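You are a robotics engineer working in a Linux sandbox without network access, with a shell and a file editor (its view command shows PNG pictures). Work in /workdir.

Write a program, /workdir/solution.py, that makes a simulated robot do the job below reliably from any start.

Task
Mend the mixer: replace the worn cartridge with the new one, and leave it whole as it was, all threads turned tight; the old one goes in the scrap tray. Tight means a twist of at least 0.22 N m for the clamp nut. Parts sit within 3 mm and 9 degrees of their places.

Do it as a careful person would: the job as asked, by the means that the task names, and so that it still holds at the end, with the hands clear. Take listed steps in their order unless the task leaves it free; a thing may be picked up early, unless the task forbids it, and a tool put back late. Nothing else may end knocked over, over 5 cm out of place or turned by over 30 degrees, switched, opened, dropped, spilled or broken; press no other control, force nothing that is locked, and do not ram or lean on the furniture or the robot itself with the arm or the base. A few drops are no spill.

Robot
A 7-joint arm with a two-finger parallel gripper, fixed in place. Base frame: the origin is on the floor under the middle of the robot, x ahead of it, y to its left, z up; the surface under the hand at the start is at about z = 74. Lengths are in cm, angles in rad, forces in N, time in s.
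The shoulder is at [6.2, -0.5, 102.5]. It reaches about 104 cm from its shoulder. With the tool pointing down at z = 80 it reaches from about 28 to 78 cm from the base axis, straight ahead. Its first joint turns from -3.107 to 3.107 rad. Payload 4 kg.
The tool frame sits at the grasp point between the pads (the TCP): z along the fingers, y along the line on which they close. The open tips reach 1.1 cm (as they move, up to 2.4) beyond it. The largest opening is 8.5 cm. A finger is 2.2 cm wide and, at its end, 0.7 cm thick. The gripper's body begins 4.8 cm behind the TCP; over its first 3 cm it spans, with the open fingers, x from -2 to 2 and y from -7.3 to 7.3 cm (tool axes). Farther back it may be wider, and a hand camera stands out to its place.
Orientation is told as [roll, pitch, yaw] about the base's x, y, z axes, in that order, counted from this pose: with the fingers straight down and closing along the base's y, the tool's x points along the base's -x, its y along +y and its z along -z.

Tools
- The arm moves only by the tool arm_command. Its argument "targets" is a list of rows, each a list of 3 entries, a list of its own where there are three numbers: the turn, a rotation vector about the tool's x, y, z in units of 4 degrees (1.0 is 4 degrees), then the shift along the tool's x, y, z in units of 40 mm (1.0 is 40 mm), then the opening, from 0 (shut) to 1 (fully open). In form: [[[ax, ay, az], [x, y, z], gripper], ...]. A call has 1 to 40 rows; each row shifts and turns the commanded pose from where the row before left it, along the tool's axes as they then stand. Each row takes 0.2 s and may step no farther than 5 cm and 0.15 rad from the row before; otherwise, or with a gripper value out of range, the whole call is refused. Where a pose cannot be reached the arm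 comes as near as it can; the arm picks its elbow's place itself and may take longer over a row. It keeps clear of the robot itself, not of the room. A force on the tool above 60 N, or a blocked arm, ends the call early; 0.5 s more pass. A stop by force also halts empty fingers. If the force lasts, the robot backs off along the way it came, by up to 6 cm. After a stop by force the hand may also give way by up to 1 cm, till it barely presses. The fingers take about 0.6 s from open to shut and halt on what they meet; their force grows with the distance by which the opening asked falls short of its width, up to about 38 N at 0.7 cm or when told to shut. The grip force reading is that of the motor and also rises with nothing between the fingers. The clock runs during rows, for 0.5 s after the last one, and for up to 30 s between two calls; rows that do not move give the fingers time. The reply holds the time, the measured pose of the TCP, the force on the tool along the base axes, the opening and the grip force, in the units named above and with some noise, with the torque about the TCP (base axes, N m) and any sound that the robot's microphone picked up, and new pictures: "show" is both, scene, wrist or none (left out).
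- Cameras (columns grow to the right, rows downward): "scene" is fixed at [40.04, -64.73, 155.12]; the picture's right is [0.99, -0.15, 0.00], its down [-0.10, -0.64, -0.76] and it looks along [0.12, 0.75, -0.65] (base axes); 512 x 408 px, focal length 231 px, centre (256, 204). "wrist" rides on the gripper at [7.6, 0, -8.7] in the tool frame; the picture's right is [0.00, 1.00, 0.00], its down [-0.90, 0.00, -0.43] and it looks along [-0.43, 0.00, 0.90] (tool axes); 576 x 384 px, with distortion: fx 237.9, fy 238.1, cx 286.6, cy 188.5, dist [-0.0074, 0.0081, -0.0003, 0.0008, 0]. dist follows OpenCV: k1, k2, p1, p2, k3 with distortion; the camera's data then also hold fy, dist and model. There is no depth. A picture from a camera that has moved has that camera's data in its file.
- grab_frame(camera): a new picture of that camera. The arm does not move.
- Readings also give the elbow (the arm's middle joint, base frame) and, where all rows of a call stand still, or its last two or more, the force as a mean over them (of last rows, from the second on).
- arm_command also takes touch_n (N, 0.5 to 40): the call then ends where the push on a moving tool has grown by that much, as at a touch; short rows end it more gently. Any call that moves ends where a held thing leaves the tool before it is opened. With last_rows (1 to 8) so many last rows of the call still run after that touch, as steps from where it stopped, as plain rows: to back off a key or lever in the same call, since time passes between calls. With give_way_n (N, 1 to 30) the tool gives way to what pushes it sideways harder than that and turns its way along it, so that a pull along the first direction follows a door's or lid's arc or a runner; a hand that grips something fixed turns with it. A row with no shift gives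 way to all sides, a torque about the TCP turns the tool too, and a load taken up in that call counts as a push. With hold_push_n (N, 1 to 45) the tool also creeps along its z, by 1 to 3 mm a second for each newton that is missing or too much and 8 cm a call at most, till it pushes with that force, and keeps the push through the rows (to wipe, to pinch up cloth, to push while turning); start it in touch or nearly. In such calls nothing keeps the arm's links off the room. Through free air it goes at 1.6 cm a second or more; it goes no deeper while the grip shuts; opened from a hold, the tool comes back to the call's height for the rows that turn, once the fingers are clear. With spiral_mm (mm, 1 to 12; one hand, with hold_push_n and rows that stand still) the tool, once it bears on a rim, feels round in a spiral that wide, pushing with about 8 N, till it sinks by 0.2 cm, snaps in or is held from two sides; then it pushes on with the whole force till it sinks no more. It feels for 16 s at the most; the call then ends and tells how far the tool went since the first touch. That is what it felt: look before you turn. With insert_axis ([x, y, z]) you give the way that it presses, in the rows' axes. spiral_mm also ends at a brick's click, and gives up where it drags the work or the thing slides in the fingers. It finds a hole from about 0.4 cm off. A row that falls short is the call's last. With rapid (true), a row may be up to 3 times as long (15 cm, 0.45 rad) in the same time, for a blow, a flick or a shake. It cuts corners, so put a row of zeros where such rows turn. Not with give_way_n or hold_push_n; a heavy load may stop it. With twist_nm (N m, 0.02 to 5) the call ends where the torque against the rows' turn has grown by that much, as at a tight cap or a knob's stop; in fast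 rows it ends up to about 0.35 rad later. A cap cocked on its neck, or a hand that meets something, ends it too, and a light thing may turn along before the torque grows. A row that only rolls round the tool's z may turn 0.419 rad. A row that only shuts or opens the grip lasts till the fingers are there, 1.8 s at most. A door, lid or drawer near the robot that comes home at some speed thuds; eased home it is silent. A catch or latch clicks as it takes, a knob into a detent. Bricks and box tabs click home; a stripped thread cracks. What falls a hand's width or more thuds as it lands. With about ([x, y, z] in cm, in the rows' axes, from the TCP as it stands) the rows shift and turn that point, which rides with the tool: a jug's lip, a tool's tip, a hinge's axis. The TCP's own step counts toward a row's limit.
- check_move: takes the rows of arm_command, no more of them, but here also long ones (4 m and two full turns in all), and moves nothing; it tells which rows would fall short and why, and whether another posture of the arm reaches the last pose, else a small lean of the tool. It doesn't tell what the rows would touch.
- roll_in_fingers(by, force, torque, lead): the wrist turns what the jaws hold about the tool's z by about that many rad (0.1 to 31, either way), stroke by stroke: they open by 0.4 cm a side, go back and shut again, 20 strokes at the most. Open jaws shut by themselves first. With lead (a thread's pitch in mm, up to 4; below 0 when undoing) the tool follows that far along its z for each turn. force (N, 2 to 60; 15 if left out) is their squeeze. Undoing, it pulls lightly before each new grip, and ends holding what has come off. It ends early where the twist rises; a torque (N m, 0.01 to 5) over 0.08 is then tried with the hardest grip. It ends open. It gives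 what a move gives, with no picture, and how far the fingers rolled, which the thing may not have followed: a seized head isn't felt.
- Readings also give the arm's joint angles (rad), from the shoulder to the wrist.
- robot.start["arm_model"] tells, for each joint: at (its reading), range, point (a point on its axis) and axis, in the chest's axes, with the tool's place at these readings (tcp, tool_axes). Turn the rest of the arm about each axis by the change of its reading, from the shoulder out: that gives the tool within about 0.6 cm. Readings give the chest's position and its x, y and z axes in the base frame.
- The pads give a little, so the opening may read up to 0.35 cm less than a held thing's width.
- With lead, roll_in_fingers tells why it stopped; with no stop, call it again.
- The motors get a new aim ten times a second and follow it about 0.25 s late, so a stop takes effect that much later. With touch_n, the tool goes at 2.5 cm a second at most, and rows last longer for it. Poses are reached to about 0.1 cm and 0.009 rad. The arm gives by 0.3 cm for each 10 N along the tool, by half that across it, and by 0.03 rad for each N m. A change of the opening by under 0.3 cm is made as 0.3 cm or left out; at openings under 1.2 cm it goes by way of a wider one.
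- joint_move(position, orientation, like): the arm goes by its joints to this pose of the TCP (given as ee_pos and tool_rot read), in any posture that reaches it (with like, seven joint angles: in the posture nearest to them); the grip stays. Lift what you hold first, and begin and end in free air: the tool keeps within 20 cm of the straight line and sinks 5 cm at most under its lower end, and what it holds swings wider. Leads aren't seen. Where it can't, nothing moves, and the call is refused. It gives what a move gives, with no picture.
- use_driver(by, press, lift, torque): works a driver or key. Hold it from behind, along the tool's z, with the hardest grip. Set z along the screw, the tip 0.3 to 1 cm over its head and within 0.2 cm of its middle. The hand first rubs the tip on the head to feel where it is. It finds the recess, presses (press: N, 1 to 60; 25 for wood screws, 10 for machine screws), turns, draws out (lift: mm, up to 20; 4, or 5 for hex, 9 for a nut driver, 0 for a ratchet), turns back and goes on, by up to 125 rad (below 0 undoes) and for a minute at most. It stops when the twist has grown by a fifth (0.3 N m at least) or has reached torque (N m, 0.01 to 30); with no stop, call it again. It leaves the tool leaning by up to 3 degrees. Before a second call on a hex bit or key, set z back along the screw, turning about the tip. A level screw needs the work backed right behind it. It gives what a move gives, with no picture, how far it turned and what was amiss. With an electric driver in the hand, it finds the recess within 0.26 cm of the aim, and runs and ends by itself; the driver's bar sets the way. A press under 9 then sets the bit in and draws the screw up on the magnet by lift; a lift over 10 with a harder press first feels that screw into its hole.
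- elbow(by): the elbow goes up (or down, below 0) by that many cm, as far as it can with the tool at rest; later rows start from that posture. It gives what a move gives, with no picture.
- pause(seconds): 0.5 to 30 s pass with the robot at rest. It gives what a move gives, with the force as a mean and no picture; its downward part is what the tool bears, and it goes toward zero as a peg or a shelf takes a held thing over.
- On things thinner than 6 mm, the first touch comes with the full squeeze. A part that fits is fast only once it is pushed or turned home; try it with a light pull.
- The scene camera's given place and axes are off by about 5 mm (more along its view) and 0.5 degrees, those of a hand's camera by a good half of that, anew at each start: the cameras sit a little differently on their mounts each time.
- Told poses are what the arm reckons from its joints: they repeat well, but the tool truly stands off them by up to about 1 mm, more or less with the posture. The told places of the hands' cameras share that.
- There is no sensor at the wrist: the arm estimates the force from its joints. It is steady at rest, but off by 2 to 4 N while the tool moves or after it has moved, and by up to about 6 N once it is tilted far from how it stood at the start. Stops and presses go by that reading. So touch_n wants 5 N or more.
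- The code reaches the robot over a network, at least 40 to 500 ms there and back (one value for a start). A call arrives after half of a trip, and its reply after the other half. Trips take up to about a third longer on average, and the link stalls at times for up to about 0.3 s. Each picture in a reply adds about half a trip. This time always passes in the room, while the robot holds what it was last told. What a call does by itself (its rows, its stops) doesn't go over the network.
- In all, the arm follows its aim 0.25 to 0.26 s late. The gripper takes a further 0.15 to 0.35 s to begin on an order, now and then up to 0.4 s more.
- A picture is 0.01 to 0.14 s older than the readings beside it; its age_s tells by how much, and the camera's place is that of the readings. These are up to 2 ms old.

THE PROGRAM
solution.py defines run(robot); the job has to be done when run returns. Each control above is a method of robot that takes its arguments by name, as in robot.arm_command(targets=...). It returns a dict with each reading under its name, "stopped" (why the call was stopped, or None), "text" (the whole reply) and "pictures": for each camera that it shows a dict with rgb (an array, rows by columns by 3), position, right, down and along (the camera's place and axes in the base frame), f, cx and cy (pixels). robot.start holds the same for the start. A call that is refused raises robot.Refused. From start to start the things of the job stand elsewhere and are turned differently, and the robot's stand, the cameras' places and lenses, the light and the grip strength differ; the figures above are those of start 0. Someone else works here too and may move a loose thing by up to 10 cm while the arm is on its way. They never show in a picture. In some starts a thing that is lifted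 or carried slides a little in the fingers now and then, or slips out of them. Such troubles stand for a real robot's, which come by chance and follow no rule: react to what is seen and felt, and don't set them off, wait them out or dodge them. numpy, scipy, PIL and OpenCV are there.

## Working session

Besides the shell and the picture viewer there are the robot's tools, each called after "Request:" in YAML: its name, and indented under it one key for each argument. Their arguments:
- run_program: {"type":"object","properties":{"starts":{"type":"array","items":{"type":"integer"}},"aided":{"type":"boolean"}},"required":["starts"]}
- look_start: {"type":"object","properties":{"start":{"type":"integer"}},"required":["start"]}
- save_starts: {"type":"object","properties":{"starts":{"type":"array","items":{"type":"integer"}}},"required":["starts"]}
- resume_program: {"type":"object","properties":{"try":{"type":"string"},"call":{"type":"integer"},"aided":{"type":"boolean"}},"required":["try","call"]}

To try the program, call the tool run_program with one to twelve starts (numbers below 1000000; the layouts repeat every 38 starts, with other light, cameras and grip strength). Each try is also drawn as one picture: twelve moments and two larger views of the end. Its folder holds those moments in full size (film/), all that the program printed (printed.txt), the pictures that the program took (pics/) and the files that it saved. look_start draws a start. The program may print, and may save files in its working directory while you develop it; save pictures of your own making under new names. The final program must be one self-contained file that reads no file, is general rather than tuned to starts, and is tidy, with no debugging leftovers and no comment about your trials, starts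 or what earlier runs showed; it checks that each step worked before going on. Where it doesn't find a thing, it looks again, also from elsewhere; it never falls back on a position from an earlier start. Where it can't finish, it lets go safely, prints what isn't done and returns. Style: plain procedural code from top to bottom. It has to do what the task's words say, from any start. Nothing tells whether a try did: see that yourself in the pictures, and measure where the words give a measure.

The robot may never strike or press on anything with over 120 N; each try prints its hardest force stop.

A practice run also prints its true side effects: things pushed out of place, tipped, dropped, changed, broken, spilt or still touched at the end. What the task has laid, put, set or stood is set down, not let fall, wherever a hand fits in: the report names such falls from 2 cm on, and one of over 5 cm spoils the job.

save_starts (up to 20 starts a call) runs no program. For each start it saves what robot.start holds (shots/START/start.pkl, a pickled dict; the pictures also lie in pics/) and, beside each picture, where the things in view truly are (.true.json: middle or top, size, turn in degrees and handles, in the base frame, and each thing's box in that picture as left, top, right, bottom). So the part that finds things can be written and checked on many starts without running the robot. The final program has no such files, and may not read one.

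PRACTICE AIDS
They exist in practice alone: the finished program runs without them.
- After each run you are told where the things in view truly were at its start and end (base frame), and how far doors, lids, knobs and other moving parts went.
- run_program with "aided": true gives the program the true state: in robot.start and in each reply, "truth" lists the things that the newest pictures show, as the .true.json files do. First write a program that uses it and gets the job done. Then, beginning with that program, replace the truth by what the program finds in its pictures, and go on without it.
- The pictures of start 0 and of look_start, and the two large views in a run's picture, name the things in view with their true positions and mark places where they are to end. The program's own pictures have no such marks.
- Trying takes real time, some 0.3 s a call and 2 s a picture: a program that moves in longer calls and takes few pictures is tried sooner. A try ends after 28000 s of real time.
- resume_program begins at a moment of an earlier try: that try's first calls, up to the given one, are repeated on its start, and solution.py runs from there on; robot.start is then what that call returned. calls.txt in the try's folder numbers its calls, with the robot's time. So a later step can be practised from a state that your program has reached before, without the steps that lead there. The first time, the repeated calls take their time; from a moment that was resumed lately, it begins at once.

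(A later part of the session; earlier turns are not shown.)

```bash
cd /workdir && cat src/p1_model.py src/p2_vision.py
```

```text
"""Mend the mixer: strip it, scrap the worn cartridge, fit the new one and build it up again.

Lengths are in cm and angles in rad. A pose is a 4 x 4 matrix in the base frame. A part's own frame has
its origin in the middle of its foot, z up its axis and x toward the back of the mixer, away from the spout.
"""
from itertools import product
from operator import attrgetter, itemgetter
from types import SimpleNamespace

import cv2
import numpy as np
from numpy.linalg import inv, norm
from scipy.spatial.transform import Rotation

TABLE = 74.0                            # height of the table top
TRAVEL = 19.5                           # tool height over the table at which it and its load clear the mixer
SHOULDER = np.array([6.2, 0.0, 102.5])
UPPER_ARM, FOREARM, HAND = 42.1, 31.4, 31.0
DRAW_BACK = 4.0                         # how far the hand draws back from what it has put down
HEADROOM = 4.0                          # free height under the spout
UP = np.array([0.0, 0.0, 1.0])
NUT_PITCH_MM, NUT_TORQUE = 2, 0.35
MAP_HALF, MAP_CELL = 60, 0.5            # the map of the table round the mixer
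ON_TABLE = (1e-4, 1e-4, 0.1, 0.5, 0.5, 1e-3)    # how far the turn and place of a thing on the table may be off

GREEN, SLATE, PALE, RED, BRASS, BLUE, HOLE, OTHER, UNSEEN = range(9)
# log(red / green) and log(blue / green) of each colour, once the table's green is scaled to grey
HUES = [(GREEN, 0, 0), (SLATE, 0.07, 0.2), (PALE, 0.15, 0.04), (PALE, 0.28, -0.22),
        (RED, 0.7, 0.05), (BRASS, 0.36, -0.8), (BLUE, -0.15, 0.5)]

state = SimpleNamespace()               # the robot, its last reading and what is known of the scene


# ---------------------------------------------------------------- geometry

def rigid(turn=(0, 0, 0), shift=(0, 0, 0)):
    pose = np.eye(4)
    pose[:3, :3] = Rotation.from_rotvec(turn).as_matrix()
    pose[:3, 3] = shift
    return pose


def apply(pose, points):
    return np.asarray(points) @ pose[:3, :3].T + pose[:3, 3]


def shifted(pose, shift):
    pose = pose.copy()
    pose[:3, 3] += shift
    return pose


def unit(vector):
    return np.asarray(vector) / norm(vector)


def level(angle):
    return np.array([np.cos(angle), np.sin(angle), 0])


def heading(pose):
    return np.arctan2(pose[1, 0], pose[0, 0])


def bearing(place):
    return np.arctan2(place[1] - SHOULDER[1], place[0] - SHOULDER[0])


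def reach_of(place):
    return norm((place - SHOULDER)[:2])


def lean_of(tool):
    return np.arccos(min(-tool[2, 2], 1))


def wrap(angle):
    return (angle + np.pi) % (2 * np.pi) - np.pi


def turns(count):
    return np.arange(count) * 2 * np.pi / count


def drum(*profile, y=0.0):
    """Corners of a round body, from pairs of radius and height."""
    a = turns(48)
    return np.vstack([np.column_stack([r * np.cos(a), y + r * np.sin(a), z + 0 * a]) for r, z in profile])


def slab(*sections, y=0.0):
    """Corners of a body along x, from sections of x, half width, bottom and top."""
    return np.array([(x, y + side * half, z) for x, half, *heights in sections
                     for side in (-1, 1) for z in heights])


def raised(shape, height):
    return [(colour, corners + height * UP) for colour, corners in shape]


def corners_of(shape):
    return np.vstack([corners for _, corners in shape])


def resting(shape, up, place, headings):
    """Poses of a shape that lies at a place with its own direction `up` upward, one for each heading."""
    pose = rigid(Rotation.align_vectors([UP], [unit(up)])[0].as_rotvec())
    pose[2, 3] = -apply(pose, corners_of(shape))[:, 2].min()
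    return [rigid(angle * UP, place) @ pose for angle in headings]


# ---------------------------------------------------------------- the things of the job
# A shape is a list of convex pieces, each with its colour.

def cartridge(colour):
    return [(colour, drum((1.75, 0), (1.75, 3.75))), (PALE, drum((1.15, 3.75), (1.15, 5.3))),
            (PALE, slab((0.48, 0.48, 5.3, 7.75), (-0.48, 0.48, 5.3, 7.75))),
            (PALE, slab((1.7, 0.34, 3.2, 3.75), (2.05, 0.34, 3.2, 3.75)))]


LEVER = [(PALE, drum((1.95, 0), (1.95, 2.5), (1.7, 2.75))),
         (PALE, slab((-1.6, 1.35, 2.15, 2.65), (-7.1, 1.05, 2.95, 3.4), (-7.38, 0.75, 2.95, 3.4))),
         (HOLE, slab((0.52, 0.52, -0.01), (-0.52, 0.52, -0.01)))]
DOME = [(PALE, drum((2.74, 0), (2.74, 2.3), (2.6, 3.1), (1.8, 3.27))), (HOLE, drum((1.28, 3.28)))]
RING = [(RED, drum((1.7, 0), (1.7, 0.95))), (HOLE, drum((1.2, 0.96)))]
NUT = [(BRASS, drum((2.35, 0), (2.35, 1.65))), (HOLE, drum((1.2, 1.66)))]
TRAY_FLOOR, PLATE_TOP = 0.4, 0.8
TRAY = [(RED, slab((5.3, 6.3, 0, TRAY_FLOOR), (-5.3, 6.3, 0, TRAY_FLOOR)))]
TRAY += [(RED, slab((5.4 * side, 6.4, 0, 3), (5.1 * side, 6.4, 0, 3))) for side in (-1, 1)]
TRAY += [(RED, slab((5.4, 0.15, 0, 3), (-5.4, 0.15, 0, 3), y=y)) for y in (-6.25, 6.25)]
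PLATE = [(SLATE, slab((5, 5.04, 0, PLATE_TOP), (-6.04, 5.04, 0, PLATE_TOP)))]
PLATE += [(SLATE, slab((1.14, 1.12, 0, 0.37), (-1.14, 1.12, 0, 0.37), y=y)) for y in (-6.1, 6.1)]
PLATE += [(PALE, drum((0.46, 0.6), y=y)) for y in (-6.24, 6.24)]
SPOUT = slab((-2, 1.8, 4.2, 6.8), (-11.7, 1.5, 4.4, 7.6))
BODY = [(OTHER, drum((3.2, 0.8), (2.8, 9.5), (2.2, 10.7))), (OTHER, SPOUT)]
MIXER = PLATE + BODY + [(OTHER, corners) for _, corners in raised(DOME[:1], 9.5) + raised(LEVER[:2], 12.85)]
OPENED_MIXER = PLATE + BODY + [(BRASS, drum((2.32, 11.3))), (RED, drum((1.7, 11.3), (1.7, 12.3))),
                               (PALE, drum((1.2, 12.31))), raised(cartridge(PALE), 7.0)[2]]


def rest(up, across, centre, depth, width, then=None, spins=1):
    """A way in which a part lies, and how it is gripped then; all in the part's frame.

    The fingers close along `across` on `centre`, which is `depth` beyond the TCP and `width` wide. The grip
    fits `spins` ways round the part's axis. `then` is turned upward next, on the way to standing upright.
    """
    return SimpleNamespace(up=unit(up), across=unit(across), centre=np.array(centre, float), depth=depth,
                           width=width, then=then, spins=spins)


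def round_rests(height, depth, width):
    middle = (0, 0, height)
    return [rest(UP, (0, 1, 0), middle, depth, width, spins=12),
            rest((1, 0, 0), (0, 1, 0), middle, depth, width, then=(0.4, 0, 0.92)),
            rest(-UP, (0, 1, 0), middle, depth, width, then=(1, 0, 0), spins=12)]


CARTRIDGE_RESTS = [rest(UP, (0, 1, 0), (0, 0, 6.55), 1.3, 1.0, spins=4),
                   rest((1, 0, 0), (0, 1, 0), (0, 0, 1.9), 1.4, 3.5, then=UP)]
LEVER_RESTS = [rest(UP, (0, 1, 0), (0, 0, 1.4), 1.4, 4.0),
               rest((0.45, 0, 0.89), (0, 1, 0), (0, 0, 1.7), 1.4, 4.0, then=UP),
               rest((-0.08, 0, -1), (1, 0, 0), (0, 0, 0.8), 1.85, 4.0, then=(0, 1, 0))]
LEVER_RESTS += [rest((0.13, side, 0), (0.14, 0, 1), (-4.2, 0, 2.8), 1.3, 0.6, then=(-0.12, 0.45 * side, 0.89))
                for side in (-1, 1)]


def part(shape, rests, seat=0.0, entry=0.0, top=0.0, straddle=0.0, push=8):
    """A loose thing. The first of its rests is the upright one.

    In the mixer its foot is at the height `seat`, and it starts to bear `entry` above that. It is pressed home
    with `push` N on its `top`, by the fingertips held `straddle` apart.
    """
    return SimpleNamespace(shape=shape, rests=rests, seat=seat, entry=entry, top=top, straddle=straddle, push=push)


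PARTS = {
    'lever': part(LEVER, LEVER_RESTS, seat=12.85, top=2.75),
    'trim dome': part(DOME, round_rests(1.5, 1.1, 5.5), seat=9.5, entry=0.1, top=3.27, straddle=2.8, push=40),
    'limit ring': part(RING, round_rests(0.55, 2.0, 3.4)[:2], seat=11.3, top=0.95, straddle=2.7),
    'clamp nut': part(NUT, round_rests(0.85, 1.65, 4.75), seat=9.6, entry=0.6, top=1.65, straddle=3.0),
    'worn cartridge': part(cartridge(PALE), CARTRIDGE_RESTS, seat=7.0, top=7.75),
    'new cartridge': part(cartridge(BLUE), CARTRIDGE_RESTS, seat=7.0, entry=2.7, top=7.75, push=30),
    'scrap tray': part(TRAY, [rest(UP, (0, 1, 0), (0, 0, 0), 0, 0)]),
}


# ---------------------------------------------------------------- pictures

def prepared(picture, fingers_from=228):
    """A picture with its camera's pose, a colour class for each pixel and tones for finding edges."""
    rgb = picture['rgb'].astype(np.float32)
    smooth = cv2.GaussianBlur(rgb, (0, 0), 0.7)
    red, green, blue = np.moveaxis(smooth, 2, 0)
    greenish = (green > 1.02 * red) & (green > 1.08 * blue) & (green > 50)
    table = np.median(smooth[greenish], axis=0) if greenish.any() else np.float32([100, 100, 100])
    light = np.log(smooth / table + 0.04)
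    redness, blueness = light[..., 0] - light[..., 1], light[..., 2] - light[..., 1]
    nearest = np.argmin([1.7 * (redness - r) ** 2 + (blueness - b) ** 2 for _, r, b in HUES], axis=0)
    colours = np.uint8([hue[0] for hue in HUES])[nearest]
    colours[(colours == SLATE) & (light[..., 1] > 0)] = PALE
    colours[(colours == PALE) & (cv2.dilate(np.uint8(colours == RED), np.ones((5, 5))) > 0)] = GREEN    # blurred edges
    colours[fingers_from:] = UNSEEN     # the fingers fill the lower part of the hand camera's view
    pose = np.eye(4)
    pose[:3] = np.column_stack([picture[key] for key in ('right', 'down', 'along', 'position')])
    tones = rgb * (130 / table[1]) @ np.float32([[0.35, 1.5, 0], [0.45, -1.5, -1], [0.2, 0, 1]])
    return dict(picture, pose=pose, colours=colours, tones=tones, hidden=np.zeros_like(colours))


def eye_of(view):
    return (view['pose'] @ state.mount)[:3, 3]


def in_front(view, points):
    return apply(inv(view['pose']), points)[:, 2].min() > 1


def project(view, points):
    """Pixels of points in the base frame."""
    seen = apply(inv(view['pose'] @ state.mount), points)
    x, y = np.moveaxis(seen[..., :2] / np.maximum(seen[..., 2:], 0.01), -1, 0)
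    k1, k2, p1, p2, k3 = view.get('dist', np.zeros(5))
    r2 = np.minimum(x * x + y * y, 4)
    swell = 1 + r2 * (k1 + r2 * (k2 + r2 * k3))
    x, y = (x * swell + 2 * p1 * x * y + p2 * (r2 + 2 * x * x),
            y * swell + 2 * p2 * x * y + p1 * (r2 + 2 * y * y))
    return np.stack([view['f'] * x + view['cx'], view.get('fy', view['f']) * y + view['cy']], axis=-1)


def sample(image, pixels, outside=0, how=cv2.INTER_NEAREST):
    pixels = np.clip(pixels, -9, 9999).astype(np.float32)
    return cv2.remap(image, pixels, None, how, borderValue=outside)


def table_grid(centre, half, cell):
    steps = np.arange(-round(half / cell), round(half / cell) + 1) * cell
    x, y = np.meshgrid(centre[0] + steps, centre[1] + steps)
    return np.dstack([x, y, TABLE + 0 * x])


def fill(image, pixels, value):
    """Fills the convex hull of some pixels and gives the hull's corners by their numbers."""
    hull = cv2.convexHull(pixels.astype(np.float32), returnPoints=False)[:, 0]
    cv2.fillConvexPoly(image, np.round(np.clip(pixels[hull], -9999, 9999) * 16).astype(np.int32), value, shift=4)
    return hull


def far_to_near(shape, pose, eye):
    """The pieces in the order of painting. A round hole shows from both ends of the part."""
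    eye = apply(inv(pose), eye)
    end_on = abs(unit(eye)[2]) > 0.85
    return sorted(shape, key=lambda piece: 0 if end_on and piece[0] == HOLE and len(piece[1]) > 4
                  else -norm(piece[1].mean(axis=0) - eye))


def match(view, shape, poses, radius, cell=0.2):
    """Slides each pose over the table, up to `radius`, and gives (score, pose) where the colours agree best."""
    eye, corners = eye_of(view), corners_of(shape)

    def shadow(points):
        return (eye + (points - eye) * (eye[2] - TABLE) / (eye[2] - points[:, 2:]))[:, :2]

    shadows = shadow(np.vstack([apply(pose, corners) for pose in poses]))
    centre = (shadows.min(axis=0) + shadows.max(axis=0)) / 2
    half, reach = round((abs(shadows - centre).max() + 1.5) / cell), round(radius / cell)
    plan = sample(view['colours'], project(view, table_grid(centre, (half + reach) * cell, cell)), UNSEEN)
    best = -1, poses[0]
    for pose in poses:
        pieces = far_to_near(shape, pose, eye)
        label = np.zeros((2 * half + 1, 2 * half + 1), np.uint8)
        for number, (_, points) in enumerate(pieces, 1):
            fill(label, (shadow(apply(pose, points)) - centre) / cell + half, number)
        gap = cv2.distanceTransform(np.uint8(label == 0), cv2.DIST_L2, 3) * cell
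        areas = [(GREEN, (gap > 0.2) & (gap < 1.2))]
        areas += [(colour, label == number) for number, (colour, _) in enumerate(pieces, 1) if colour < HOLE]
        stamps = {}
        for colour, area in areas:
            stamps[colour] = stamps.get(colour, 0) + np.float32(area / np.sqrt(max(area.sum(), 1)))
        scores = np.prod([cv2.matchTemplate(np.float32(plan == colour), stamp, cv2.TM_CCORR) / max(stamp.sum(), 1e-6)
                          for colour, stamp in stamps.items()], axis=0)
        _, score, _, spot = cv2.minMaxLoc(cv2.GaussianBlur(scores, (0, 0), 0.7))
        if score > best[0]:
            nearer = (eye[2] - apply(pose, corners)[:, 2].mean()) / (eye[2] - TABLE)
            best = score, shifted(pose, [*(np.subtract(spot, reach) * cell * nearer), 0])
    return best


def outline(view, shape, pose):
    """Points on the edges that a shape shows in a view (in its own frame), and their normals in the picture."""
    pieces = far_to_near(shape, pose, eye_of(view))
    label = np.zeros(view['colours'].shape, np.uint8)
    found = []
    for number, (_, corners) in enumerate(pieces, 1):
        pixels = project(view, apply(pose, corners))
        hull = fill(label, pixels, number)
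        hull = np.append(hull, hull[0])
        length = np.append(0, np.cumsum(norm(np.diff(pixels[hull], axis=0), axis=1)))
        along = np.arange(0, min(length[-1], 1500), 1.5)
        points = np.column_stack([np.interp(along, length, values) for values in corners[hull].T])
        side = np.diff(pixels[hull], axis=0)[np.searchsorted(length, along, 'right') - 1]
        found.append((points, side[:, ::-1] * [1, -1] / norm(side, axis=1, keepdims=True), number + 0 * along))
    points, normals, own = (np.concatenate(values) for values in zip(*found))
    own, pixels = own.astype(int), project(view, apply(pose, points))
    inside, outside = (sample(label, (pixels + step * normals)[None], 255)[0] for step in (-1.5, 1.5))
    colours = np.full(256, GREEN)
    colours[1:len(pieces) + 1] = [colour for colour, _ in pieces]
    shown = (inside == own) & (outside < own) & (colours[outside] != colours[own]) & (colours[own] != OTHER)
    shown &= sample(view['hidden'], pixels[None])[0] == 0
    return points[shown], normals[shown]


def edge_slopes(view, pixels, normals):
    """How sharply the picture changes across edge points."""
    ahead, behind = (sample(view['tones'], pixels + step * normals[:, None], 0, cv2.INTER_CUBIC) for step in (1, -1))
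    return norm(ahead - behind, axis=2)


def nearest_edges(view, pixels, normals, reach, slide):
    """For points of an outline, the nearest edge in the picture and a weight for its clearness.

    With `slide`, the outline as a whole is first slid by up to so many pixels to where it fits best.
    """
    if slide:
        shifts = np.mgrid[-slide:slide + 1, -slide:slide + 1].reshape(2, -1).T
        fits = np.minimum(edge_slopes(view, pixels[:, None] + shifts, normals), 50).sum(axis=0)
        pixels = pixels + shifts[fits.argmax()]
    steps = np.arange(-reach - 0.25, reach + 0.3, 0.25)
    slopes = edge_slopes(view, pixels[:, None] + normals[:, None] * steps[:, None], normals)
    before, here, after, steps = slopes[:, :-2], slopes[:, 1:-1], slopes[:, 2:], steps[1:-1]
    merit = np.where((here >= before) & (here > after), np.sqrt(here) * np.exp(-0.5 * (steps / reach) ** 2), 0)
    peak = np.arange(len(pixels)), merit.argmax(axis=1)
    bend = np.maximum(2 * here[peak] - before[peak] - after[peak], 1e-3)
    offsets = steps[peak[1]] + np.clip(0.125 * (after[peak] - before[peak]) / bend, -0.2, 0.2)
    return pixels + offsets[:, None] * normals, np.clip((here[peak] - 4) / 20, 0, 1) * (merit[peak] > 0)


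def fit(views, shape, pose, spread, slide=0, calibrate=False):
    """Moves a shape till its outline lies on the edges in the views; gives the share that does, and the pose.

    `spread` is how far the pose may be off: turns about and shifts along the base's x, y and z.
    With `calibrate`, the camera's error on its mount is fitted too and kept.
    """
    spread, mount = np.append(spread, [0.004] * 3 + [0.3] * 3 if calibrate else []), state.mount

    def posed(guess):
        change = guess * spread
        if calibrate:
            state.mount = mount @ rigid(change[6:9], change[9:])
        return rigid(change[:3], pose[:3, 3] + change[3:6]) @ shifted(pose, -pose[:3, 3])

    def misses(guess):
        moved = posed(guess)
        return np.concatenate([((project(view, apply(moved, points)) - edges) * normals).sum(axis=1)
                               for view, points, normals, edges, _ in found])

    guess = np.zeros(len(spread))
    for reach in (3.5, 2.5, 2, 1.5, 1.5):
        moved, found = posed(guess), []
        for view in views:
            points, normals = outline(view, shape, moved)
            if len(points):
                pixels = project(view, apply(moved, points))
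                found.append((view, points, normals, *nearest_edges(view, pixels, normals, reach, slide)))
        if not found:
            return 0, pose
        miss, clearness = misses(guess), np.concatenate([entry[-1] for entry in found])
        slopes = np.column_stack([misses(guess + 1e-3 * step) - miss for step in np.eye(len(guess))]) / 1e-3
        step, weights, slide = 0 * guess, clearness / 4, 0
        for _ in range(8):
            step = -np.linalg.solve(slopes.T @ (slopes * weights[:, None]) + np.eye(len(guess)),
                                    slopes.T @ (weights * miss) + guess)
            weights = clearness / 4 / (1 + ((miss + slopes @ step) / (0.35 * reach)) ** 2) ** 2
        guess = guess + step
    return np.mean(clearness * (abs(misses(guess)) < 1)), posed(guess)
```

```bash
cd /workdir && cat src/p3_arm.py src/p4_plan.py
```

```text
# ---------------------------------------------------------------- the arm

class Setback(Exception):
    """A step has not worked, and may be tried again."""


def hand_at(position, yaw, pitch=0.0, roll=0.0):
    tool = rigid(shift=position)
    tool[:3, :3] = Rotation.from_euler('xyz', [roll, pitch, yaw]).as_matrix() * [-1, 1, -1]
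    return tool


def coordinates(tool, twist=0.0):
    """Position, yaw, pitch and roll of a tool pose, the yaw unwound to suit that twist of the last joint."""
    roll, pitch, yaw = Rotation.from_matrix(tool[:3, :3] * [-1, 1, -1]).as_euler('xyz')
    middle = bearing(tool[:3, 3]) + np.pi + twist
    return np.array([*tool[:3, 3], middle + wrap(yaw - middle), pitch, roll])


def measured():
    return hand_at(state.reading['ee_pos'], *state.reading['tool_rot'][::-1])


def turn_of(pose):
    return Rotation.from_matrix(pose[:3, :3]).as_rotvec()


def note(reply, aim=None):
    """Keeps a reply, and the estimate of the commanded pose, from which the next rows will count."""
    state.reading, state.aim = reply, aim
    if aim is None or reply['stopped'] or norm(reply['ee_pos'] - aim[:3, 3]) > 0.2:
        state.aim = measured()
    else:
        error = inv(aim) @ measured()
        state.aim = aim @ rigid(0.35 * turn_of(error), 0.35 * error[:3, 3])
    log_reply(reply)  #DEV
    return reply['stopped']


def command(steps, aim, **options):
    """Sends steps of the tool, and gives the reason if they were stopped. Notices a load that slips out."""
    rows = [[list(np.degrees(turn_of(step)) / 4), list(step[:3, 3] / 4), state.opening / 8.5] for step in steps]
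    stopped = note(state.robot.arm_command(targets=rows, **options), aim)
    load = state.load
    if load and ('left the tool' in (stopped or '') or state.reading['width'] < load.width / 3):
        note(state.robot.pause(seconds=3))
        if state.reading['width'] < 0.2:
            state.load = None
        raise Setback(f'the {load.name} has slipped')
    return stopped


def move(tool, step=3.0, **guard):
    """Goes straight to a pose; with a guard, tells whether that has stopped the tool on the way."""
    for _ in range(6):
        start, end = coordinates(state.aim, state.reading['joint angles'][6]), coordinates(tool)
        if abs(wrap(end[3] - start[3])) < 0.05:
            end[3] = start[3] + wrap(end[3] - start[3])
        count = int(max(norm((end - start)[:3]) / step, norm((end - start)[3:]) / 0.14)) + 1
        poses = [hand_at(point[:3], *point[3:]) for point in np.linspace(start, end, count + 1)[:41]]
        stopped = command([inv(a) @ b for a, b in zip(poses, poses[1:])], poses[-1], **guard)
        if stopped and 'left the tool' not in stopped:
            if guard:
                return True
            raise Setback(f'the arm was stopped: {stopped}')
        if not stopped and count <= 40 and norm((state.aim - tool)[:3, 3]) < 0.5:
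            return False
    raise Setback('the arm does not get to its aim')


def stay(rows, **options):
    return command([np.eye(4)] * rows, state.aim, **options)


def aloft(tool):
    return shifted(tool, max(0, TABLE + TRAVEL - tool[2, 3]) * UP)


def drawn_back(tool, by=DRAW_BACK):
    return shifted(tool, -by * tool[:3, 2])


def strain(tool):
    """How awkward a pose of the tool is for the arm; infinite if it can't take it, draw back and rise from it."""
    wrists = np.array([tool, drawn_back(tool), aloft(tool)])[:, :3, 3] - HAND * tool[:3, 2] - SHOULDER
    span, out = norm(wrists, axis=1), norm(wrists[:, :2], axis=1)
    if out.min() < 24 or span.max() > UPPER_ARM + FOREARM - 0.5:
        return np.inf
    slope = np.arcsin(wrists[:, 2] / span) - np.arccos((span ** 2 + FOREARM ** 2 - UPPER_ARM ** 2) / (2 * span * FOREARM))
    x, y, z = (np.column_stack([wrists[:, :2] * (np.cos(slope) / out)[:, None], np.sin(slope)]) @ tool[:3, :3]).T
    yaw = wrap(heading(tool) - bearing(tool[:3, 3]))
    twist, bend = max(abs(yaw), *abs(yaw + wrap(np.arctan2(y, x) - yaw))), np.arccos(z)
    return twist ** 2 / 4 + lean_of(tool) ** 2 if twist < 2.7 and bend.min() > 0.3 and bend.max() < 1.92 else np.inf


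def within_reach(tool):
    """A pose, drawn toward the shoulder as far as the arm needs."""
    while strain(tool) == np.inf and reach_of(tool[:3, 3]) > 55:
        tool = shifted(tool, -0.5 * level(bearing(tool[:3, 3])))
    return tool


def upright(tool):
    """A pose at travel height over this one, with the hand hanging straight down."""
    return within_reach(hand_at(aloft(tool)[:3, 3], coordinates(tool)[3]))


def travel(tool, opening=None):
    """Rises to travel height, and goes over a pose at that height. On the way the hand hangs straight down."""
    if state.aim[2, 3] < TABLE + TRAVEL - 0.3:
        move(aloft(state.aim), step=2)
    if opening is not None:
        state.opening = opening
    for end in (state.aim, tool):
        if lean_of(end) > 0.35:
            move(upright(end))
    move(aloft(tool))


def height_over(tool):
    return state.reading['ee_pos'][2] - tool[2, 3]


def lower(tool, beyond=0.0):
    """Feels its way down to a pose, or a little beyond it; gives how far above the pose it has stopped."""
    if height_over(tool) > 5:
        move(shifted(tool, 4 * UP), step=0.5, touch_n=10)
    move(shifted(tool, -beyond * UP), step=0.25, touch_n=6)
    return height_over(tool)


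def fingertips(opening):
    """How far the fingertips reach beyond the TCP."""
    return np.interp(opening, [0, 4, 5.5, 8.5], [2.4, 2.3, 2.06, 1.1])


def clearing(width):
    """The opening with which the fingers pass over a thing."""
    return width + 2.4


def grasp(name, tool, pose, width, up):
    """Lowers the hand onto a part, shuts it and checks the width. `up` is the way the part is to be put down."""
    state.failed.append(tool)
    if lower(tool) > 0.5:
        raise Setback(f'the fingers meet something on the way down to the {name}')
    error = (inv(measured()) @ tool)[:3, 3] * [1, 0, 1]         # across the jaws, the part centres itself
    state.opening = 0
    stay(2)
    if not -0.3 < state.reading['width'] - width < 0.17:
        let_go(width)
        raise Setback(f'the fingers have missed the {name}')
    state.load = SimpleNamespace(name=name, held=shifted(inv(tool) @ pose, error), width=width, up=up)
    state.failed.pop()
    state.poses.pop(name, None)
    state.handled.add(name)


def let_go(width):
    state.load, state.opening = None, clearing(width)
    stay(2)


# ---------------------------------------------------------------- the map of the table, and plans

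def things():
    """Name, shape and pose of all that stands on the table."""
    stack = [(OTHER, corners) for name, high in state.mounted.items()
             for _, corners in raised(PARTS[name].shape, PARTS[name].seat + high)]
    loose = [(name, PARTS[name].shape, pose) for name, pose in state.poses.items()]
    return [('mixer', PLATE + BODY + stack, state.mixer)] + loose


def seat_of(name):
    return shifted(state.mixer, PARTS[name].seat * UP)


def middle_of(name, pose):
    return apply(pose, corners_of(PARTS[name].shape)).mean(axis=0)


def cells(points):
    return (points[..., :2] - state.mixer[:2, 3] + MAP_HALF) / MAP_CELL


def read_map(grid, points):
    columns, rows = np.clip(np.round(cells(points)).astype(int), 0, len(grid) - 1).T
    return grid[rows, columns]


def distances(mask):
    """How far each cell of a mask is from its edge, in cells."""
    return cv2.distanceTransform(np.uint8(mask), cv2.DIST_L2, 5)


def height_map(without=None, below=np.inf):
    """How high things stand on each cell, leaving out one of them and all that only begins above a height.

    What has never shown as bare table is taken to rise steeply.
    """
    solids = [(name, apply(pose, corners)) for name, shape, pose in things() for _, corners in shape]
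    known = np.uint8(state.bare)
    for _, points in solids:
        fill(known, cells(points), 1)
    heights = np.clip(2 * (distances(known == 0) * MAP_CELL - 0.7), 0, 27)
    for name, points in sorted(solids, key=lambda solid: solid[1][:, 2].max()):
        if name != without and points[:, 2].min() < TABLE + below:
            fill(heights, cells(points), float(points[:, 2].max() - TABLE))
    return cv2.dilate(heights, np.ones((3, 3)))


def tray_margin(place):
    """How far inside the tray's walls a place is."""
    if 'scrap tray' not in state.poses:
        return -np.inf
    return min([5.1, 6.1] - abs(apply(inv(state.poses['scrap tray']), place)[:2]))


def grounded(place):
    """The point under a place on the table, the tray's floor or the mixer's plate."""
    on_plate = max(abs(apply(inv(state.mixer), place)[:2] + [0.5, 0])) < 5
    return np.array([place[0], place[1], TABLE + PLATE_TOP * on_plate + TRAY_FLOOR * (tray_margin(place) > 0)])


def under_spout(name, pose):
    x, y, _ = apply(inv(state.mixer) @ pose, corners_of(PARTS[name].shape)).T
    return y.min() < 1.8 and y.max() > -1.8 and x.min() < -2 and x.max() > -12


def hand_points(width):
    """Points on the hand, in the tool's frame, as it closes on or opens from that width."""
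    half = clearing(width) / 2
    sections = [(fingertips(width), 1.1, width / 2, half + 0.7), (-1.3, 1.1, half, half + 1.5),
                (-3, 1.4, half, half + 3), (-4.8, 2, 0, 5.6 + 0.4 * half), (-7.8, 2, 0, 7.3)]
    fingers = [(x, side * y, z) for z, wide, inner, outer in sections for side in (-1, 1)
               for x in (-wide, 0, wide) for y in np.linspace(inner, outer, 4)]
    camera = list(product((5, 7.6, 10.3), (-2.5, 0, 2.5), (-7.6, -11)))
    wrist = drum((4, -7.8), (4.6, -12), (4.6, -17), (4.8, -22), (4.8, -28))[::3]
    return np.vstack([fingers, camera, wrist])


def clearance(tool, hand, heights):
    points = apply(tool, hand)
    return np.min(points[:, 2] - TABLE - read_map(heights, points), initial=np.inf)


def grips(way, pose, tilts, heights):
    """The poses of the tool that grip a part, each with the part's pose as that grip sees it."""
    centre, tips = apply(pose, way.centre), hand_points(way.width)[:24]
    for spin, flip, tilt in product(turns(way.spins), (0, np.pi), tilts):
        spun = pose @ rigid(spin * UP)
        across = spun[:3, :3] @ way.across
        tool = drawn_back(hand_at(centre, np.arctan2(-across[0], across[1]) + flip, tilt), way.depth)
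        tool = shifted(tool, max(0, 0.2 - clearance(tool, tips, heights)) * UP)
        deep_enough = apply(tool, tips)[:, 2].min() < centre[2] - 0.25
        if deep_enough and all(norm(tool - failed) > 0.3 for failed in state.failed):
            yield tool, pose if way.then is None else spun


def on_table(name, up):
    """Poses in which a part can be put down with room round it, each with a cost."""
    shape, room = PARTS[name].shape, distances(height_map(name) == 0) * MAP_CELL
    spots = table_grid(state.mixer[:3, 3], 42, 3).reshape(-1, 3)
    costs = norm(spots - state.mixer[:3, 3], axis=1) / 20 - np.minimum(read_map(room, spots), 10) / 3 \
        + np.maximum(abs(norm((spots - SHOULDER)[:, :2], axis=1) - 54) - 10, 0) / 5
    goals = []
    for spot in np.argsort(costs)[:40]:
        for turn, pose in enumerate(resting(shape, up, spots[spot], heading(state.mixer) + turns(12))):
            if read_map(room, apply(pose, corners_of(shape))).min() > 2.5:
                goals.append((costs[spot] - costs.min() + 0.4 * (turn > 0), pose))
    return goals


def in_tray(name, up):
    """Poses in which a part can be put into the scrap tray, each with a cost."""
    shape, middle = PARTS[name].shape, state.poses['scrap tray'][:3, 3]
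    return [(norm(spot - middle) / 2, pose) for spot in table_grid(middle, 3, 1.5).reshape(-1, 3)
            for pose in resting(shape, up, grounded(spot), heading(state.mixer) + turns(12))
            if min(map(tray_margin, apply(pose, corners_of(shape)[::6]))) > 1]


def best_goal(goals, held, hand, heights):
    """(cost, pose) of the goal that is easiest to get to with a part held like this; the cost may be infinite."""
    tools = [pose @ inv(held) for _, pose in goals]
    costs = [cost + strain(tool) for (cost, _), tool in zip(goals, tools)]
    for index in np.argsort(costs):
        if heights is None or all(clearance(drawn_back(tools[index], by), hand, heights) > 0.05
                                  for by in (0, DRAW_BACK / 2, DRAW_BACK)):
            return costs[index], goals[index][1]
    return np.inf, None


def plan(name, way, pose, goals, mounting=False):
    """The easiest grip on a part that can take it to one of the goals, or None."""
    if under_spout(name, pose):
        return None
    tilts = [0] if mounting else np.radians([0, 12, -12, 24, -24, 35, -35, 45, -45, 55, -55])
    hand, heights = hand_points(way.width), height_map(name)
    least, best = np.inf, None
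    for tool, seen in sorted(grips(way, pose, tilts, heights), key=lambda grip: strain(grip[0])):
        if strain(tool) < least and clearance(tool, hand, heights) > 0.05:
            cost, goal = best_goal(goals, inv(tool) @ seen, hand, None if mounting else heights)
            if strain(tool) + cost < least:
                least, best = strain(tool) + cost, SimpleNamespace(tool=tool, pose=seen, goal=goal)
    return best


def plan_onward(name, way, pose):
    """The plan that takes a part to where it belongs, or turns it toward upright first; or None."""
    if name == 'worn cartridge':
        return plan(name, way, pose, in_tray(name, way.up))
    if way.then is not None:
        return plan(name, way, pose, on_table(name, way.then))
    return plan(name, way, pose, [(0, seat_of(name))], mounting=True)


def plan_shift(name, way, pose):
    """The plan that takes a part, as it lies, to a place and heading from which it can go onward; or None."""
    goals = on_table(name, way.up)
    while (choice := plan(name, way, pose, goals)) and not plan_onward(name, way, choice.goal):
        goals = [(cost, goal) for cost, goal in goals if norm((goal - choice.goal) / [1, 1, 1, 15]) > 0.6]
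    return choice


def plan_draw(name, way, pose):
    """A leaning grip on a part, and a pose outside from which the hand can slide in low and out again; or None."""
    hand, heights, floors = hand_points(way.width), height_map(name), height_map(name, HEADROOM)
    tools = [tool for tool, _ in grips(way, pose, np.radians([24, -24, 35, -35, 45, -45, 55, -55]), floors)]
    for length, tool in product((4, 6, 8), sorted(tools, key=strain)):
        out, low = -length * unit(tool[:3, 2] * [1, 1, 0]), apply(tool, hand)[:, 2] < TABLE + HEADROOM
        path = [shifted(tool, share * out) for share in np.linspace(0, 1, length + 1)]
        if (max(map(strain, path)) < np.inf and not under_spout(name, shifted(pose, 0.8 * out))
                and clearance(path[-1], hand, heights) > 0.05
                and all(min(clearance(tool, hand[low], floors), clearance(tool, hand[~low], heights)) > 0.05
                        for tool in path)):
            return path
    return None


def plan_push(name, pose):
    """The tool's poses for a push with the shut fingers that gives a part most room, or None."""
    points, hand, heights = apply(pose, corners_of(PARTS[name].shape)), hand_points(0), height_map(name)
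    middle, room = points.mean(axis=0), distances(heights == 0)
    for toward in sorted(map(level, turns(12)), key=lambda toward: -read_map(room, points + 5 * toward).min()):
        behind = max((middle - points) @ toward) + 2
        for tilt, yaw in product((0, 0.35, -0.35), turns(12)):
            tool = drawn_back(hand_at([*middle[:2], TABLE + 0.6], yaw, tilt), fingertips(0))
            path = [shifted(tool, along * toward) for along in np.linspace(-behind, 3, 5)]
            if all(strain(tool) < np.inf and clearance(tool, hand, heights) > 0.05 for tool in path):
                return path
    return None
```

```bash
cd /workdir && cat src/p5_look.py src/p6_job.py
```

```text
# ---------------------------------------------------------------- looking for things

def snap():
    view = prepared(state.robot.grab_frame(camera='wrist')['pictures']['wrist'])
    log_view(view)  #DEV
    return view


def map_colours(view):
    return sample(view['colours'], project(view, table_grid(state.mixer[:3, 3], MAP_HALF, MAP_CELL)), UNSEEN)


def note_bare(view):
    state.bare |= cv2.morphologyEx(np.uint8(map_colours(view) == GREEN), cv2.MORPH_OPEN, np.ones((3, 3))) > 0


def look(name):
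    """A view in which all known things but this one, and all that is much larger than a part, count as table."""
    view = snap()
    note_bare(view)
    colours, known = view['colours'], things()
    spout = apply(state.mixer, SPOUT)
    if in_front(view, spout):
        fill(view['hidden'], project(view, spout), 1)
    if state.load:
        known.append((None, PARTS[state.load.name].shape, measured() @ state.load.held))
    for colour, points in [(colour, apply(pose, corners)) for other, shape, pose in known if other != name
                           for colour, corners in shape]:
        if in_front(view, points):
            area = np.zeros_like(colours)
            fill(area, project(view, points), 1)
            area = cv2.dilate(area, np.ones((5, 5))) > 0
            colours[area & (colours == colour if colour in (SLATE, RED) else colours != UNSEEN)] = GREEN
    radius = 4.5 * view['f'] / (eye_of(view)[2] - TABLE)
    bulk = distances(distances(~np.isin(colours, (GREEN, RED))) < radius) < radius + 3
    colours[bulk & (colours != GREEN)] = UNSEEN
    return view


def look_from(name, place, height, yaw, pitch=0.0):
    """Looks from over a place, or from as near to it as reach and room allow."""
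    tool, heights = within_reach(hand_at([place[0], place[1], TABLE + height], yaw, pitch)), height_map()
    while reach_of(tool[:3, 3]) > 40 and clearance(tool, hand_points(6), heights) < 0.5:
        tool = shifted(tool, -level(bearing(place)))
    travel(tool, 8.5)
    return look(name)


def identify(views, name, place, axis):
    """How a part lies that is near a place in the views: its way, its pose and the merit of the fit.

    A part that was laid on its side with its axis along `axis` is taken not to have swapped ends.
    """
    part, sights = PARTS[name], []
    for way in part.rests:
        headings, pose = heading(state.mixer) + turns(1 if way.spins == 12 else 36), rigid(shift=place)
        for radius, cell in ((7, 0.25), (1, 0.1)):
            poses = [pose for pose in resting(part.shape, way.up, grounded(pose[:3, 3]), headings)
                     if pose[:2, 2] @ axis > -0.6]
            _, pose = max((match(view, part.shape, poses, radius, cell) for view in views), key=itemgetter(0))
        share, pose = fit(views, part.shape, pose, ON_TABLE, slide=9 * under_spout(name, pose))
        colour = max(0, *(match(view, part.shape, [pose], 0.1, 0.1)[0] for view in views))
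        sights.append(SimpleNamespace(way=way, pose=pose, merit=share * np.sqrt(colour), views=views))
        log('   way', np.round(way.up, 1), round(share, 2), round(colour, 2), np.round(pose[:2, 3], 2))  #DEV
    return max(sights, key=attrgetter('merit'))


def inspect(name, place, axis):
    """Looks at a place from straight above and from one side, and again if the part is off the middle."""
    for _ in range(3):
        out = bearing(place)
        side = 1.5 * np.sign(out - bearing(state.mixer[:3, 3]))
        views = [look_from(name, place - 7.6 * level(out), TRAVEL, out + np.pi),
                 look_from(name, place, TRAVEL, out + np.pi + side)]
        sight = identify(views, name, place, axis)
        middle = middle_of(name, sight.pose)
        if sight.merit < 0.1 or norm((middle - place)[:2]) < 3:
            break
        place = middle
    return sight


def likely_places(name, last):
    """Where a part was last, the patches of its colour in one wide view after another, and under the spout."""
    if last is not None:
        yield middle_of(name, last)
    grid = table_grid(state.mixer[:3, 3], MAP_HALF, MAP_CELL)
    for swing, out in ((0, 50), (0, 36), (-0.45, 50), (0.45, 50), (0, 62), (-0.8, 40), (0.8, 40)):
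        toward = bearing(state.mixer[:3, 3]) + swing
        view = look_from(name, SHOULDER + out * level(toward), 34, toward + np.pi, 0.2)
        count, _, sizes, middles = cv2.connectedComponentsWithStats(
            np.uint8(map_colours(view) == PARTS[name].shape[0][0]))
        for patch in sorted(range(1, count), key=lambda patch: -sizes[patch, 4])[:3]:
            place = grid[round(middles[patch, 1]), round(middles[patch, 0])]
            if sizes[patch, 4] * MAP_CELL ** 2 > 3 and 22 < reach_of(place) < 90:
                yield place + (eye_of(view) - place) * 1.5 / (eye_of(view) - place)[2]
    yield apply(state.mixer, (-9.5, 0, 0))


def find(name):
    """Looks for a part on the table until it shows plainly; gives the best sight of it, or None."""
    last, tried, best = state.poses.pop(name, None), [], SimpleNamespace(merit=0)
    for place in likely_places(name, last):
        if all(norm((place - other)[:2]) > 3 for other in tried):
            tried.append(place)
            sight = inspect(name, place, np.zeros(2) if last is None else last[:2, 2])
            log_sight(name, sight)  #DEV
            best = max(best, sight, key=attrgetter('merit'))
            if best.merit > 0.5:
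                break
    if best.merit < 0.3:
        return None
    state.poses[name] = best.pose
    return best


def survey_mixer(shape, stations):
    """Fits the mixer's pose and the camera's place on its mount to views from several sides."""
    views = []
    for turn, height, back in stations:
        yaw = bearing(state.mixer[:3, 3]) + np.pi + turn
        move(within_reach(hand_at(state.mixer[:3, 3] + back * level(yaw) + height * UP, yaw)))
        views.append(snap())
    _, pose = fit(views, shape, state.mixer, ON_TABLE, slide=7, calibrate=True)
    share, state.mixer = fit(views, shape, pose, ON_TABLE, calibrate=True)
    log_mixer(share)  #DEV
    return share, views


def find_mixer(_):
    """Looks for the mixer's base plate from high up, first toward the red tray of the start's pictures."""
    starts = [prepared(state.robot.start['pictures'][camera], row) for camera, row in (('scene', 999), ('wrist', 228))]
    disc = drum((5.7, 0), (5.7, 1))
    _, tray = max((match(view, [(RED, disc)], [rigid(shift=(40, 0, TABLE))], 110, 1) for view in starts),
                  key=itemgetter(0))
    for swing in (0.2, -0.3, 0.7, -0.8, 1.2):
        toward = bearing(tray[:3, 3]) + swing
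        tool = hand_at([*(SHOULDER + 48 * level(toward))[:2], TABLE + 35], toward + np.pi, 0.3)
        try:
            note(state.robot.joint_move(position=list(tool[:3, 3]), orientation=[0, 0.3, wrap(toward + np.pi)],
                                        like=[toward, 0.4, 0, 1.3, 0, 1.3, 0]))
        except state.robot.Refused:
            move(tool)
        views = [snap()]
        score, pose = match(views[0], [(SLATE, disc)], [rigid(shift=(*eye_of(views[0])[:2], TABLE))], 45, 0.5)
        log('plate', round(score, 2), np.round(pose[:2, 3], 1))  #DEV
        for height, least in ((30, 0.1), (22, 0.15)):
            toward, out = bearing(pose[:3, 3]), reach_of(pose[:3, 3])
            if score > least and 35 < out < 80:
                move(hand_at([*(SHOULDER + min(out - 7.6, 62) * level(toward))[:2], TABLE + height], toward + np.pi))
                views.append(snap())
                score, pose = match(views[-1], MIXER, resting(MIXER, UP, pose[:3, 3], turns(72)), 7, 0.25)
                log('mixer', round(score, 2), np.round(pose[:2, 3], 1), round(heading(pose), 2))  #DEV
        if score < 0.25 or len(views) < 3:
            continue
        state.mixer = pose
        share, near = survey_mixer(MIXER, [(0, 20, 7.6), (1.6, 20, 7.6), (1.6, 19, 0), (0, 19, 0),
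                                           (-1.6, 19, 0), (-1.6, 20, 7.6)])
        if share > 0.25:
            state.bare = np.zeros(map_colours(views[0]).shape, bool)
            for view in views + near:
                note_bare(view)
            return True
        state.mount = np.eye(4)
    raise Setback('the mixer is not in sight')


# ---------------------------------------------------------------- handling the parts

def pick_up(name, sight, choice):
    """Grips a part on the table as planned, after one more look from close by."""
    shape, tool, pose = PARTS[name].shape, choice.tool, choice.pose
    log_plan(name, tool, pose, choice.goal)  #DEV
    travel(tool, clearing(sight.way.width))
    move(shifted(tool, 7 * UP), step=0.5, touch_n=10)
    view = snap()
    share, _ = fit([view], shape, pose, ON_TABLE)
    log('   hover share', round(share, 2))  #DEV
    if share < 0.45 * sight.merit:
        raise Setback(f'the {name} is no longer where it was')
    _, better = fit(sight.views + [view], shape, pose, ON_TABLE)
    grasp(name, better @ inv(pose) @ tool, better, sight.way.width, choice.goal[2, :3])
    log_load('picked')  #DEV


def put_down(goal):
    """Sets the load down in a pose, if a last look shows that the place is still as it was."""
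    load = state.load
    shape, tool = PARTS[load.name].shape, goal @ inv(load.held)
    footprint = np.zeros(state.bare.shape, np.uint8)
    fill(footprint, cells(apply(goal, corners_of(shape))), 1)
    near = distances(footprint == 0) * MAP_CELL < 2.5
    travel(upright(tool))
    if tray_margin(goal[:3, 3]) > 0:
        before = state.poses['scrap tray']
        _, now = match(look('scrap tray'), TRAY, [before], 12)
        if norm((now - before)[:3, 3]) > 1.5:
            raise Setback('the scrap tray has been moved')
    elif np.sum(near & ~np.isin(map_colours(look('')), (GREEN, UNSEEN))) * MAP_CELL ** 2 > 4:
        state.bare[near] = False
        raise Setback(f'something lies where the {load.name} was to go')
    move(aloft(tool))
    log_load('over goal')  #DEV
    high = lower(tool, beyond=0.8)
    log('   put down', load.name, round(high, 2))  #DEV
    if high > 1.5:
        state.bare[near] = False
        raise Setback(f'the {load.name} meets something on the way down')
    state.poses[load.name] = goal
    let_go(load.width)
    move(drawn_back(state.aim), step=0.5, touch_n=12)


def park(goals=None):
    """Puts the load on one of these goals, or else wherever the table has room."""
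    load = state.load
    for choice in (goals or [], on_table(load.name, load.up)):
        cost, goal = best_goal(choice, load.held, hand_points(load.width), height_map())
        if cost < np.inf:
            return put_down(goal)
    raise Setback(f'there is no room for the {load.name}')


def roll(angle, **options):
    return note(state.robot.roll_in_fingers(by=angle, force=30, lead=float(np.sign(angle)) * NUT_PITCH_MM, **options))


def run_nut(direction):
    """Rolls the nut along its thread until the roll stops; gives why it has, and how far the fingers rolled."""
    rolled = 0
    for _ in range(4):
        stopped = roll(30 * direction, torque=NUT_TORQUE)
        rolled += state.reading['fingers rolled']
        if stopped:
            break
    return stopped or '', rolled


def unscrew(tight):
    """Breaks the gripped nut loose, runs it up its thread and grips it again."""
    load, state.load = state.load, None
    if tight:
        roll(-3)
    run_nut(-1)
    stay(2)
    state.load = load


def take_off(name):
    """Takes a part off the mixer. The arm pulls harder with the hand leaning, which is used on a part that sticks."""
    way, high, nut = PARTS[name].rests[0], state.mounted.pop(name), name == 'clamp nut'
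    pose, lean = shifted(seat_of(name), high * UP), 0.6 if name in state.stuck and not nut else 0
    tool = hand_at(apply(pose, way.centre) + 0.8 * lean * UP, heading(state.mixer) + np.pi, lean)
    tool = drawn_back(tool, way.depth)
    travel(tool, clearing(way.width))
    grasp(name, tool, pose, way.width, UP)
    if nut:
        unscrew(tight=high < 0.5)
    log_load('taken')  #DEV
    if move(aloft(state.aim), step=0.25, touch_n=12 if nut else 40):
        state.stuck.add(name)
        let_go(way.width)
        raise Setback(f'the {name} has not come off')


def feel_top(name, push=0):
    """Feels for a part on the mixer with the fingertips, and presses it if asked; notes how high it sits."""
    part = PARTS[name]
    tool = hand_at(seat_of(name)[:3, 3] + (part.top + fingertips(part.straddle)) * UP, heading(state.mixer) + np.pi)
    travel(tool, part.straddle)
    stay(4)
    if lower(tool, beyond=0.6) < 0.8 and push:
        stay(8, hold_push_n=push)
    high = height_over(tool)
    log('   felt top', name, push, round(high, 2))  #DEV
    if high > -0.25:
        state.mounted[name] = high if high > 0.25 else 0
    move(aloft(state.aim), step=1)


def mount(name):
    """Puts the part that is in the hand into its place in the mixer."""
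    part, load = PARTS[name], state.load
    tool = seat_of(name) @ inv(load.held)
    travel(tool)
    log_load('over seat')  #DEV
    high = lower(tool, beyond=0.6)
    log('   entry', name, round(high, 2))  #DEV
    log_load('touch')  #DEV
    if high > part.entry + 0.3:
        stay(10, hold_push_n=10, spiral_mm=4)
        log('   after spiral', round(height_over(tool), 2))  #DEV
    if height_over(tool) > part.entry + 0.3:
        raise Setback(f'the {name} does not go in')
    if name == 'new cartridge':
        stay(15, hold_push_n=35)
        log('   pushed', round(height_over(tool), 2))  #DEV
    if name == 'clamp nut':
        state.load = None
        stopped, rolled = run_nut(1)
        let_go(load.width)
        if 'torque asked for' not in stopped or rolled < 12:
            raise Setback('the clamp nut has not run down tight')
    let_go(load.width)
    move(aloft(state.aim), step=1)
    feel_top(name, part.push)
    if state.mounted.get(name) != 0:
        raise Setback(f'the {name} does not sit in its place')


# ---------------------------------------------------------------- the job
# Each step gives True when it is done, and may be called again after it has done a part of its work.

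def lay_out(name):
    """Has a part lying on the table or in the tray, off the mixer if it is there; gives how it lies."""
    if name in state.handled - {*state.mounted, *state.poses}:
        feel_top(name)                  # a part that is lost may have stayed on the mixer
    if name in state.mounted:
        take_off(name)
        park(in_tray(name, UP) if name == 'worn cartridge' else None)
    sight = find(name)
    if not sight:
        raise Setback(f'the {name} is not in sight')
    return sight


def move_aside(name, sight):
    """Takes a part to where the hand has room for it, if it can be gripped where it is; tells whether it has."""
    choice = plan_shift(name, sight.way, sight.pose)
    if choice:
        pick_up(name, sight, choice)
        put_down(choice.goal)
    return bool(choice)


def make_room(name, sight):
    """Moves a part aside; failing that, draws or pushes it out along the table, or moves a neighbour aside."""
    if move_aside(name, sight):
        return
    neighbours = [other for other, pose in state.poses.items()
                  if other != name and tray_margin(pose[:3, 3]) < 0 and norm((pose - sight.pose)[:3, 3]) < 10]
    if under_spout(name, sight.pose) and (path := plan_draw(name, sight.way, sight.pose)):
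        log('DRAW', name, coordinates(path[0]), path[-1][:3, 3])  #DEV
        travel(path[-1], clearing(sight.way.width))
        if lower(path[-1]) < 0.5:
            move(path[0], step=0.3, touch_n=10)
            state.opening = 0
            stay(2)
            move(path[-1], step=0.3, touch_n=15)
            let_go(sight.way.width)
    elif path := plan_push(name, sight.pose):
        log('PUSH', name, coordinates(path[0]), path[-1][:3, 3])  #DEV
        travel(path[0], 0)
        if lower(path[0]) < 0.5:
            move(path[-1], step=0.3, touch_n=10)
    elif not any(move_aside(other, lay_out(other)) for other in neighbours):
        raise Setback(f'the hand cannot get at the {name}')


def scrap(name):
    lay_out('scrap tray')
    sight = lay_out(name)
    if tray_margin(middle_of(name, sight.pose)) > 1.5:
        return True
    if choice := plan_onward(name, sight.way, sight.pose):
        pick_up(name, sight, choice)
        put_down(choice.goal)
    else:
        make_room(name, sight)
    return False


def install(name):
    sight = lay_out(name)
    choice = plan_onward(name, sight.way, sight.pose)
    if not choice:
        make_room(name, sight)
        return False
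    pick_up(name, sight, choice)
    if sight.way.then is not None:
        put_down(choice.goal)
        return False
    mount(name)
    return True


def measure_opened_mixer(_):
    travel(hand_at(state.mixer[:3, 3], heading(state.mixer) + np.pi), 8.5)
    share, _ = survey_mixer(OPENED_MIXER, [(0, 18, 7.6), (0, 17, 0), (1.6, 17, 0), (1.6, 18, 7.6), (2.4, 17, 0),
                                           (0, 19, 0), (-1.6, 17, 0), (-1.6, 18, 7.6), (-2.4, 17, 0)])
    return share > 0.3


def persist(step, name):
    """Calls a step until it is done; whatever is still in the hand after a setback is put down first."""
    for _ in range(10):
        try:
            if state.load:
                park()
            if step(name):
                return True
        except (Setback, state.robot.Refused) as setback:
            print(f'Setback: {setback}.')
            log('SETBACK', setback)  #DEV
    return False


def withdraw():
    """Sets down what is still held, on whatever is under it, and takes the hand up and away."""
    if state.load:
        lower(shifted(state.aim, (TABLE - state.aim[2, 3]) * UP))
        let_go(state.load.width)
    toward = bearing(state.aim[:3, 3])
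    travel(hand_at([*(SHOULDER + 42 * level(toward))[:2], TABLE + 32], toward + np.pi), 8.5)


def run(robot):
    state.robot, state.mount, state.opening, state.load, state.poses = robot, np.eye(4), 8.5, None, {}
    state.mounted = dict.fromkeys(['lever', 'trim dome', 'limit ring', 'clamp nut', 'worn cartridge'], 0)
    state.handled, state.stuck, state.failed = set(state.mounted), set(), []
    note(robot.start)
    steps = [('find', find_mixer, 'mixer'), ('find', lay_out, 'scrap tray'), ('find', lay_out, 'new cartridge'),
             ('take off', lay_out, 'lever'), ('take off', lay_out, 'trim dome'),
             ('measure', measure_opened_mixer, 'mixer'),
             ('take off', lay_out, 'limit ring'), ('unscrew', lay_out, 'clamp nut'), ('scrap', scrap, 'worn cartridge'),
             ('fit', install, 'new cartridge'), ('tighten', install, 'clamp nut'), ('fit', install, 'limit ring'),
             ('fit', install, 'trim dome'), ('fit', install, 'lever')]
    while steps and persist(*steps[0][1:]):
        steps.pop(0)
    try:
        withdraw()
    except Setback as setback:
        print(f'The hand may not be clear: {setback}.')
    print('Not done: ' + ', '.join(f'{verb} the {name}' for verb, _, name in steps) + '.' if steps else 'The mixer is mended.')
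```

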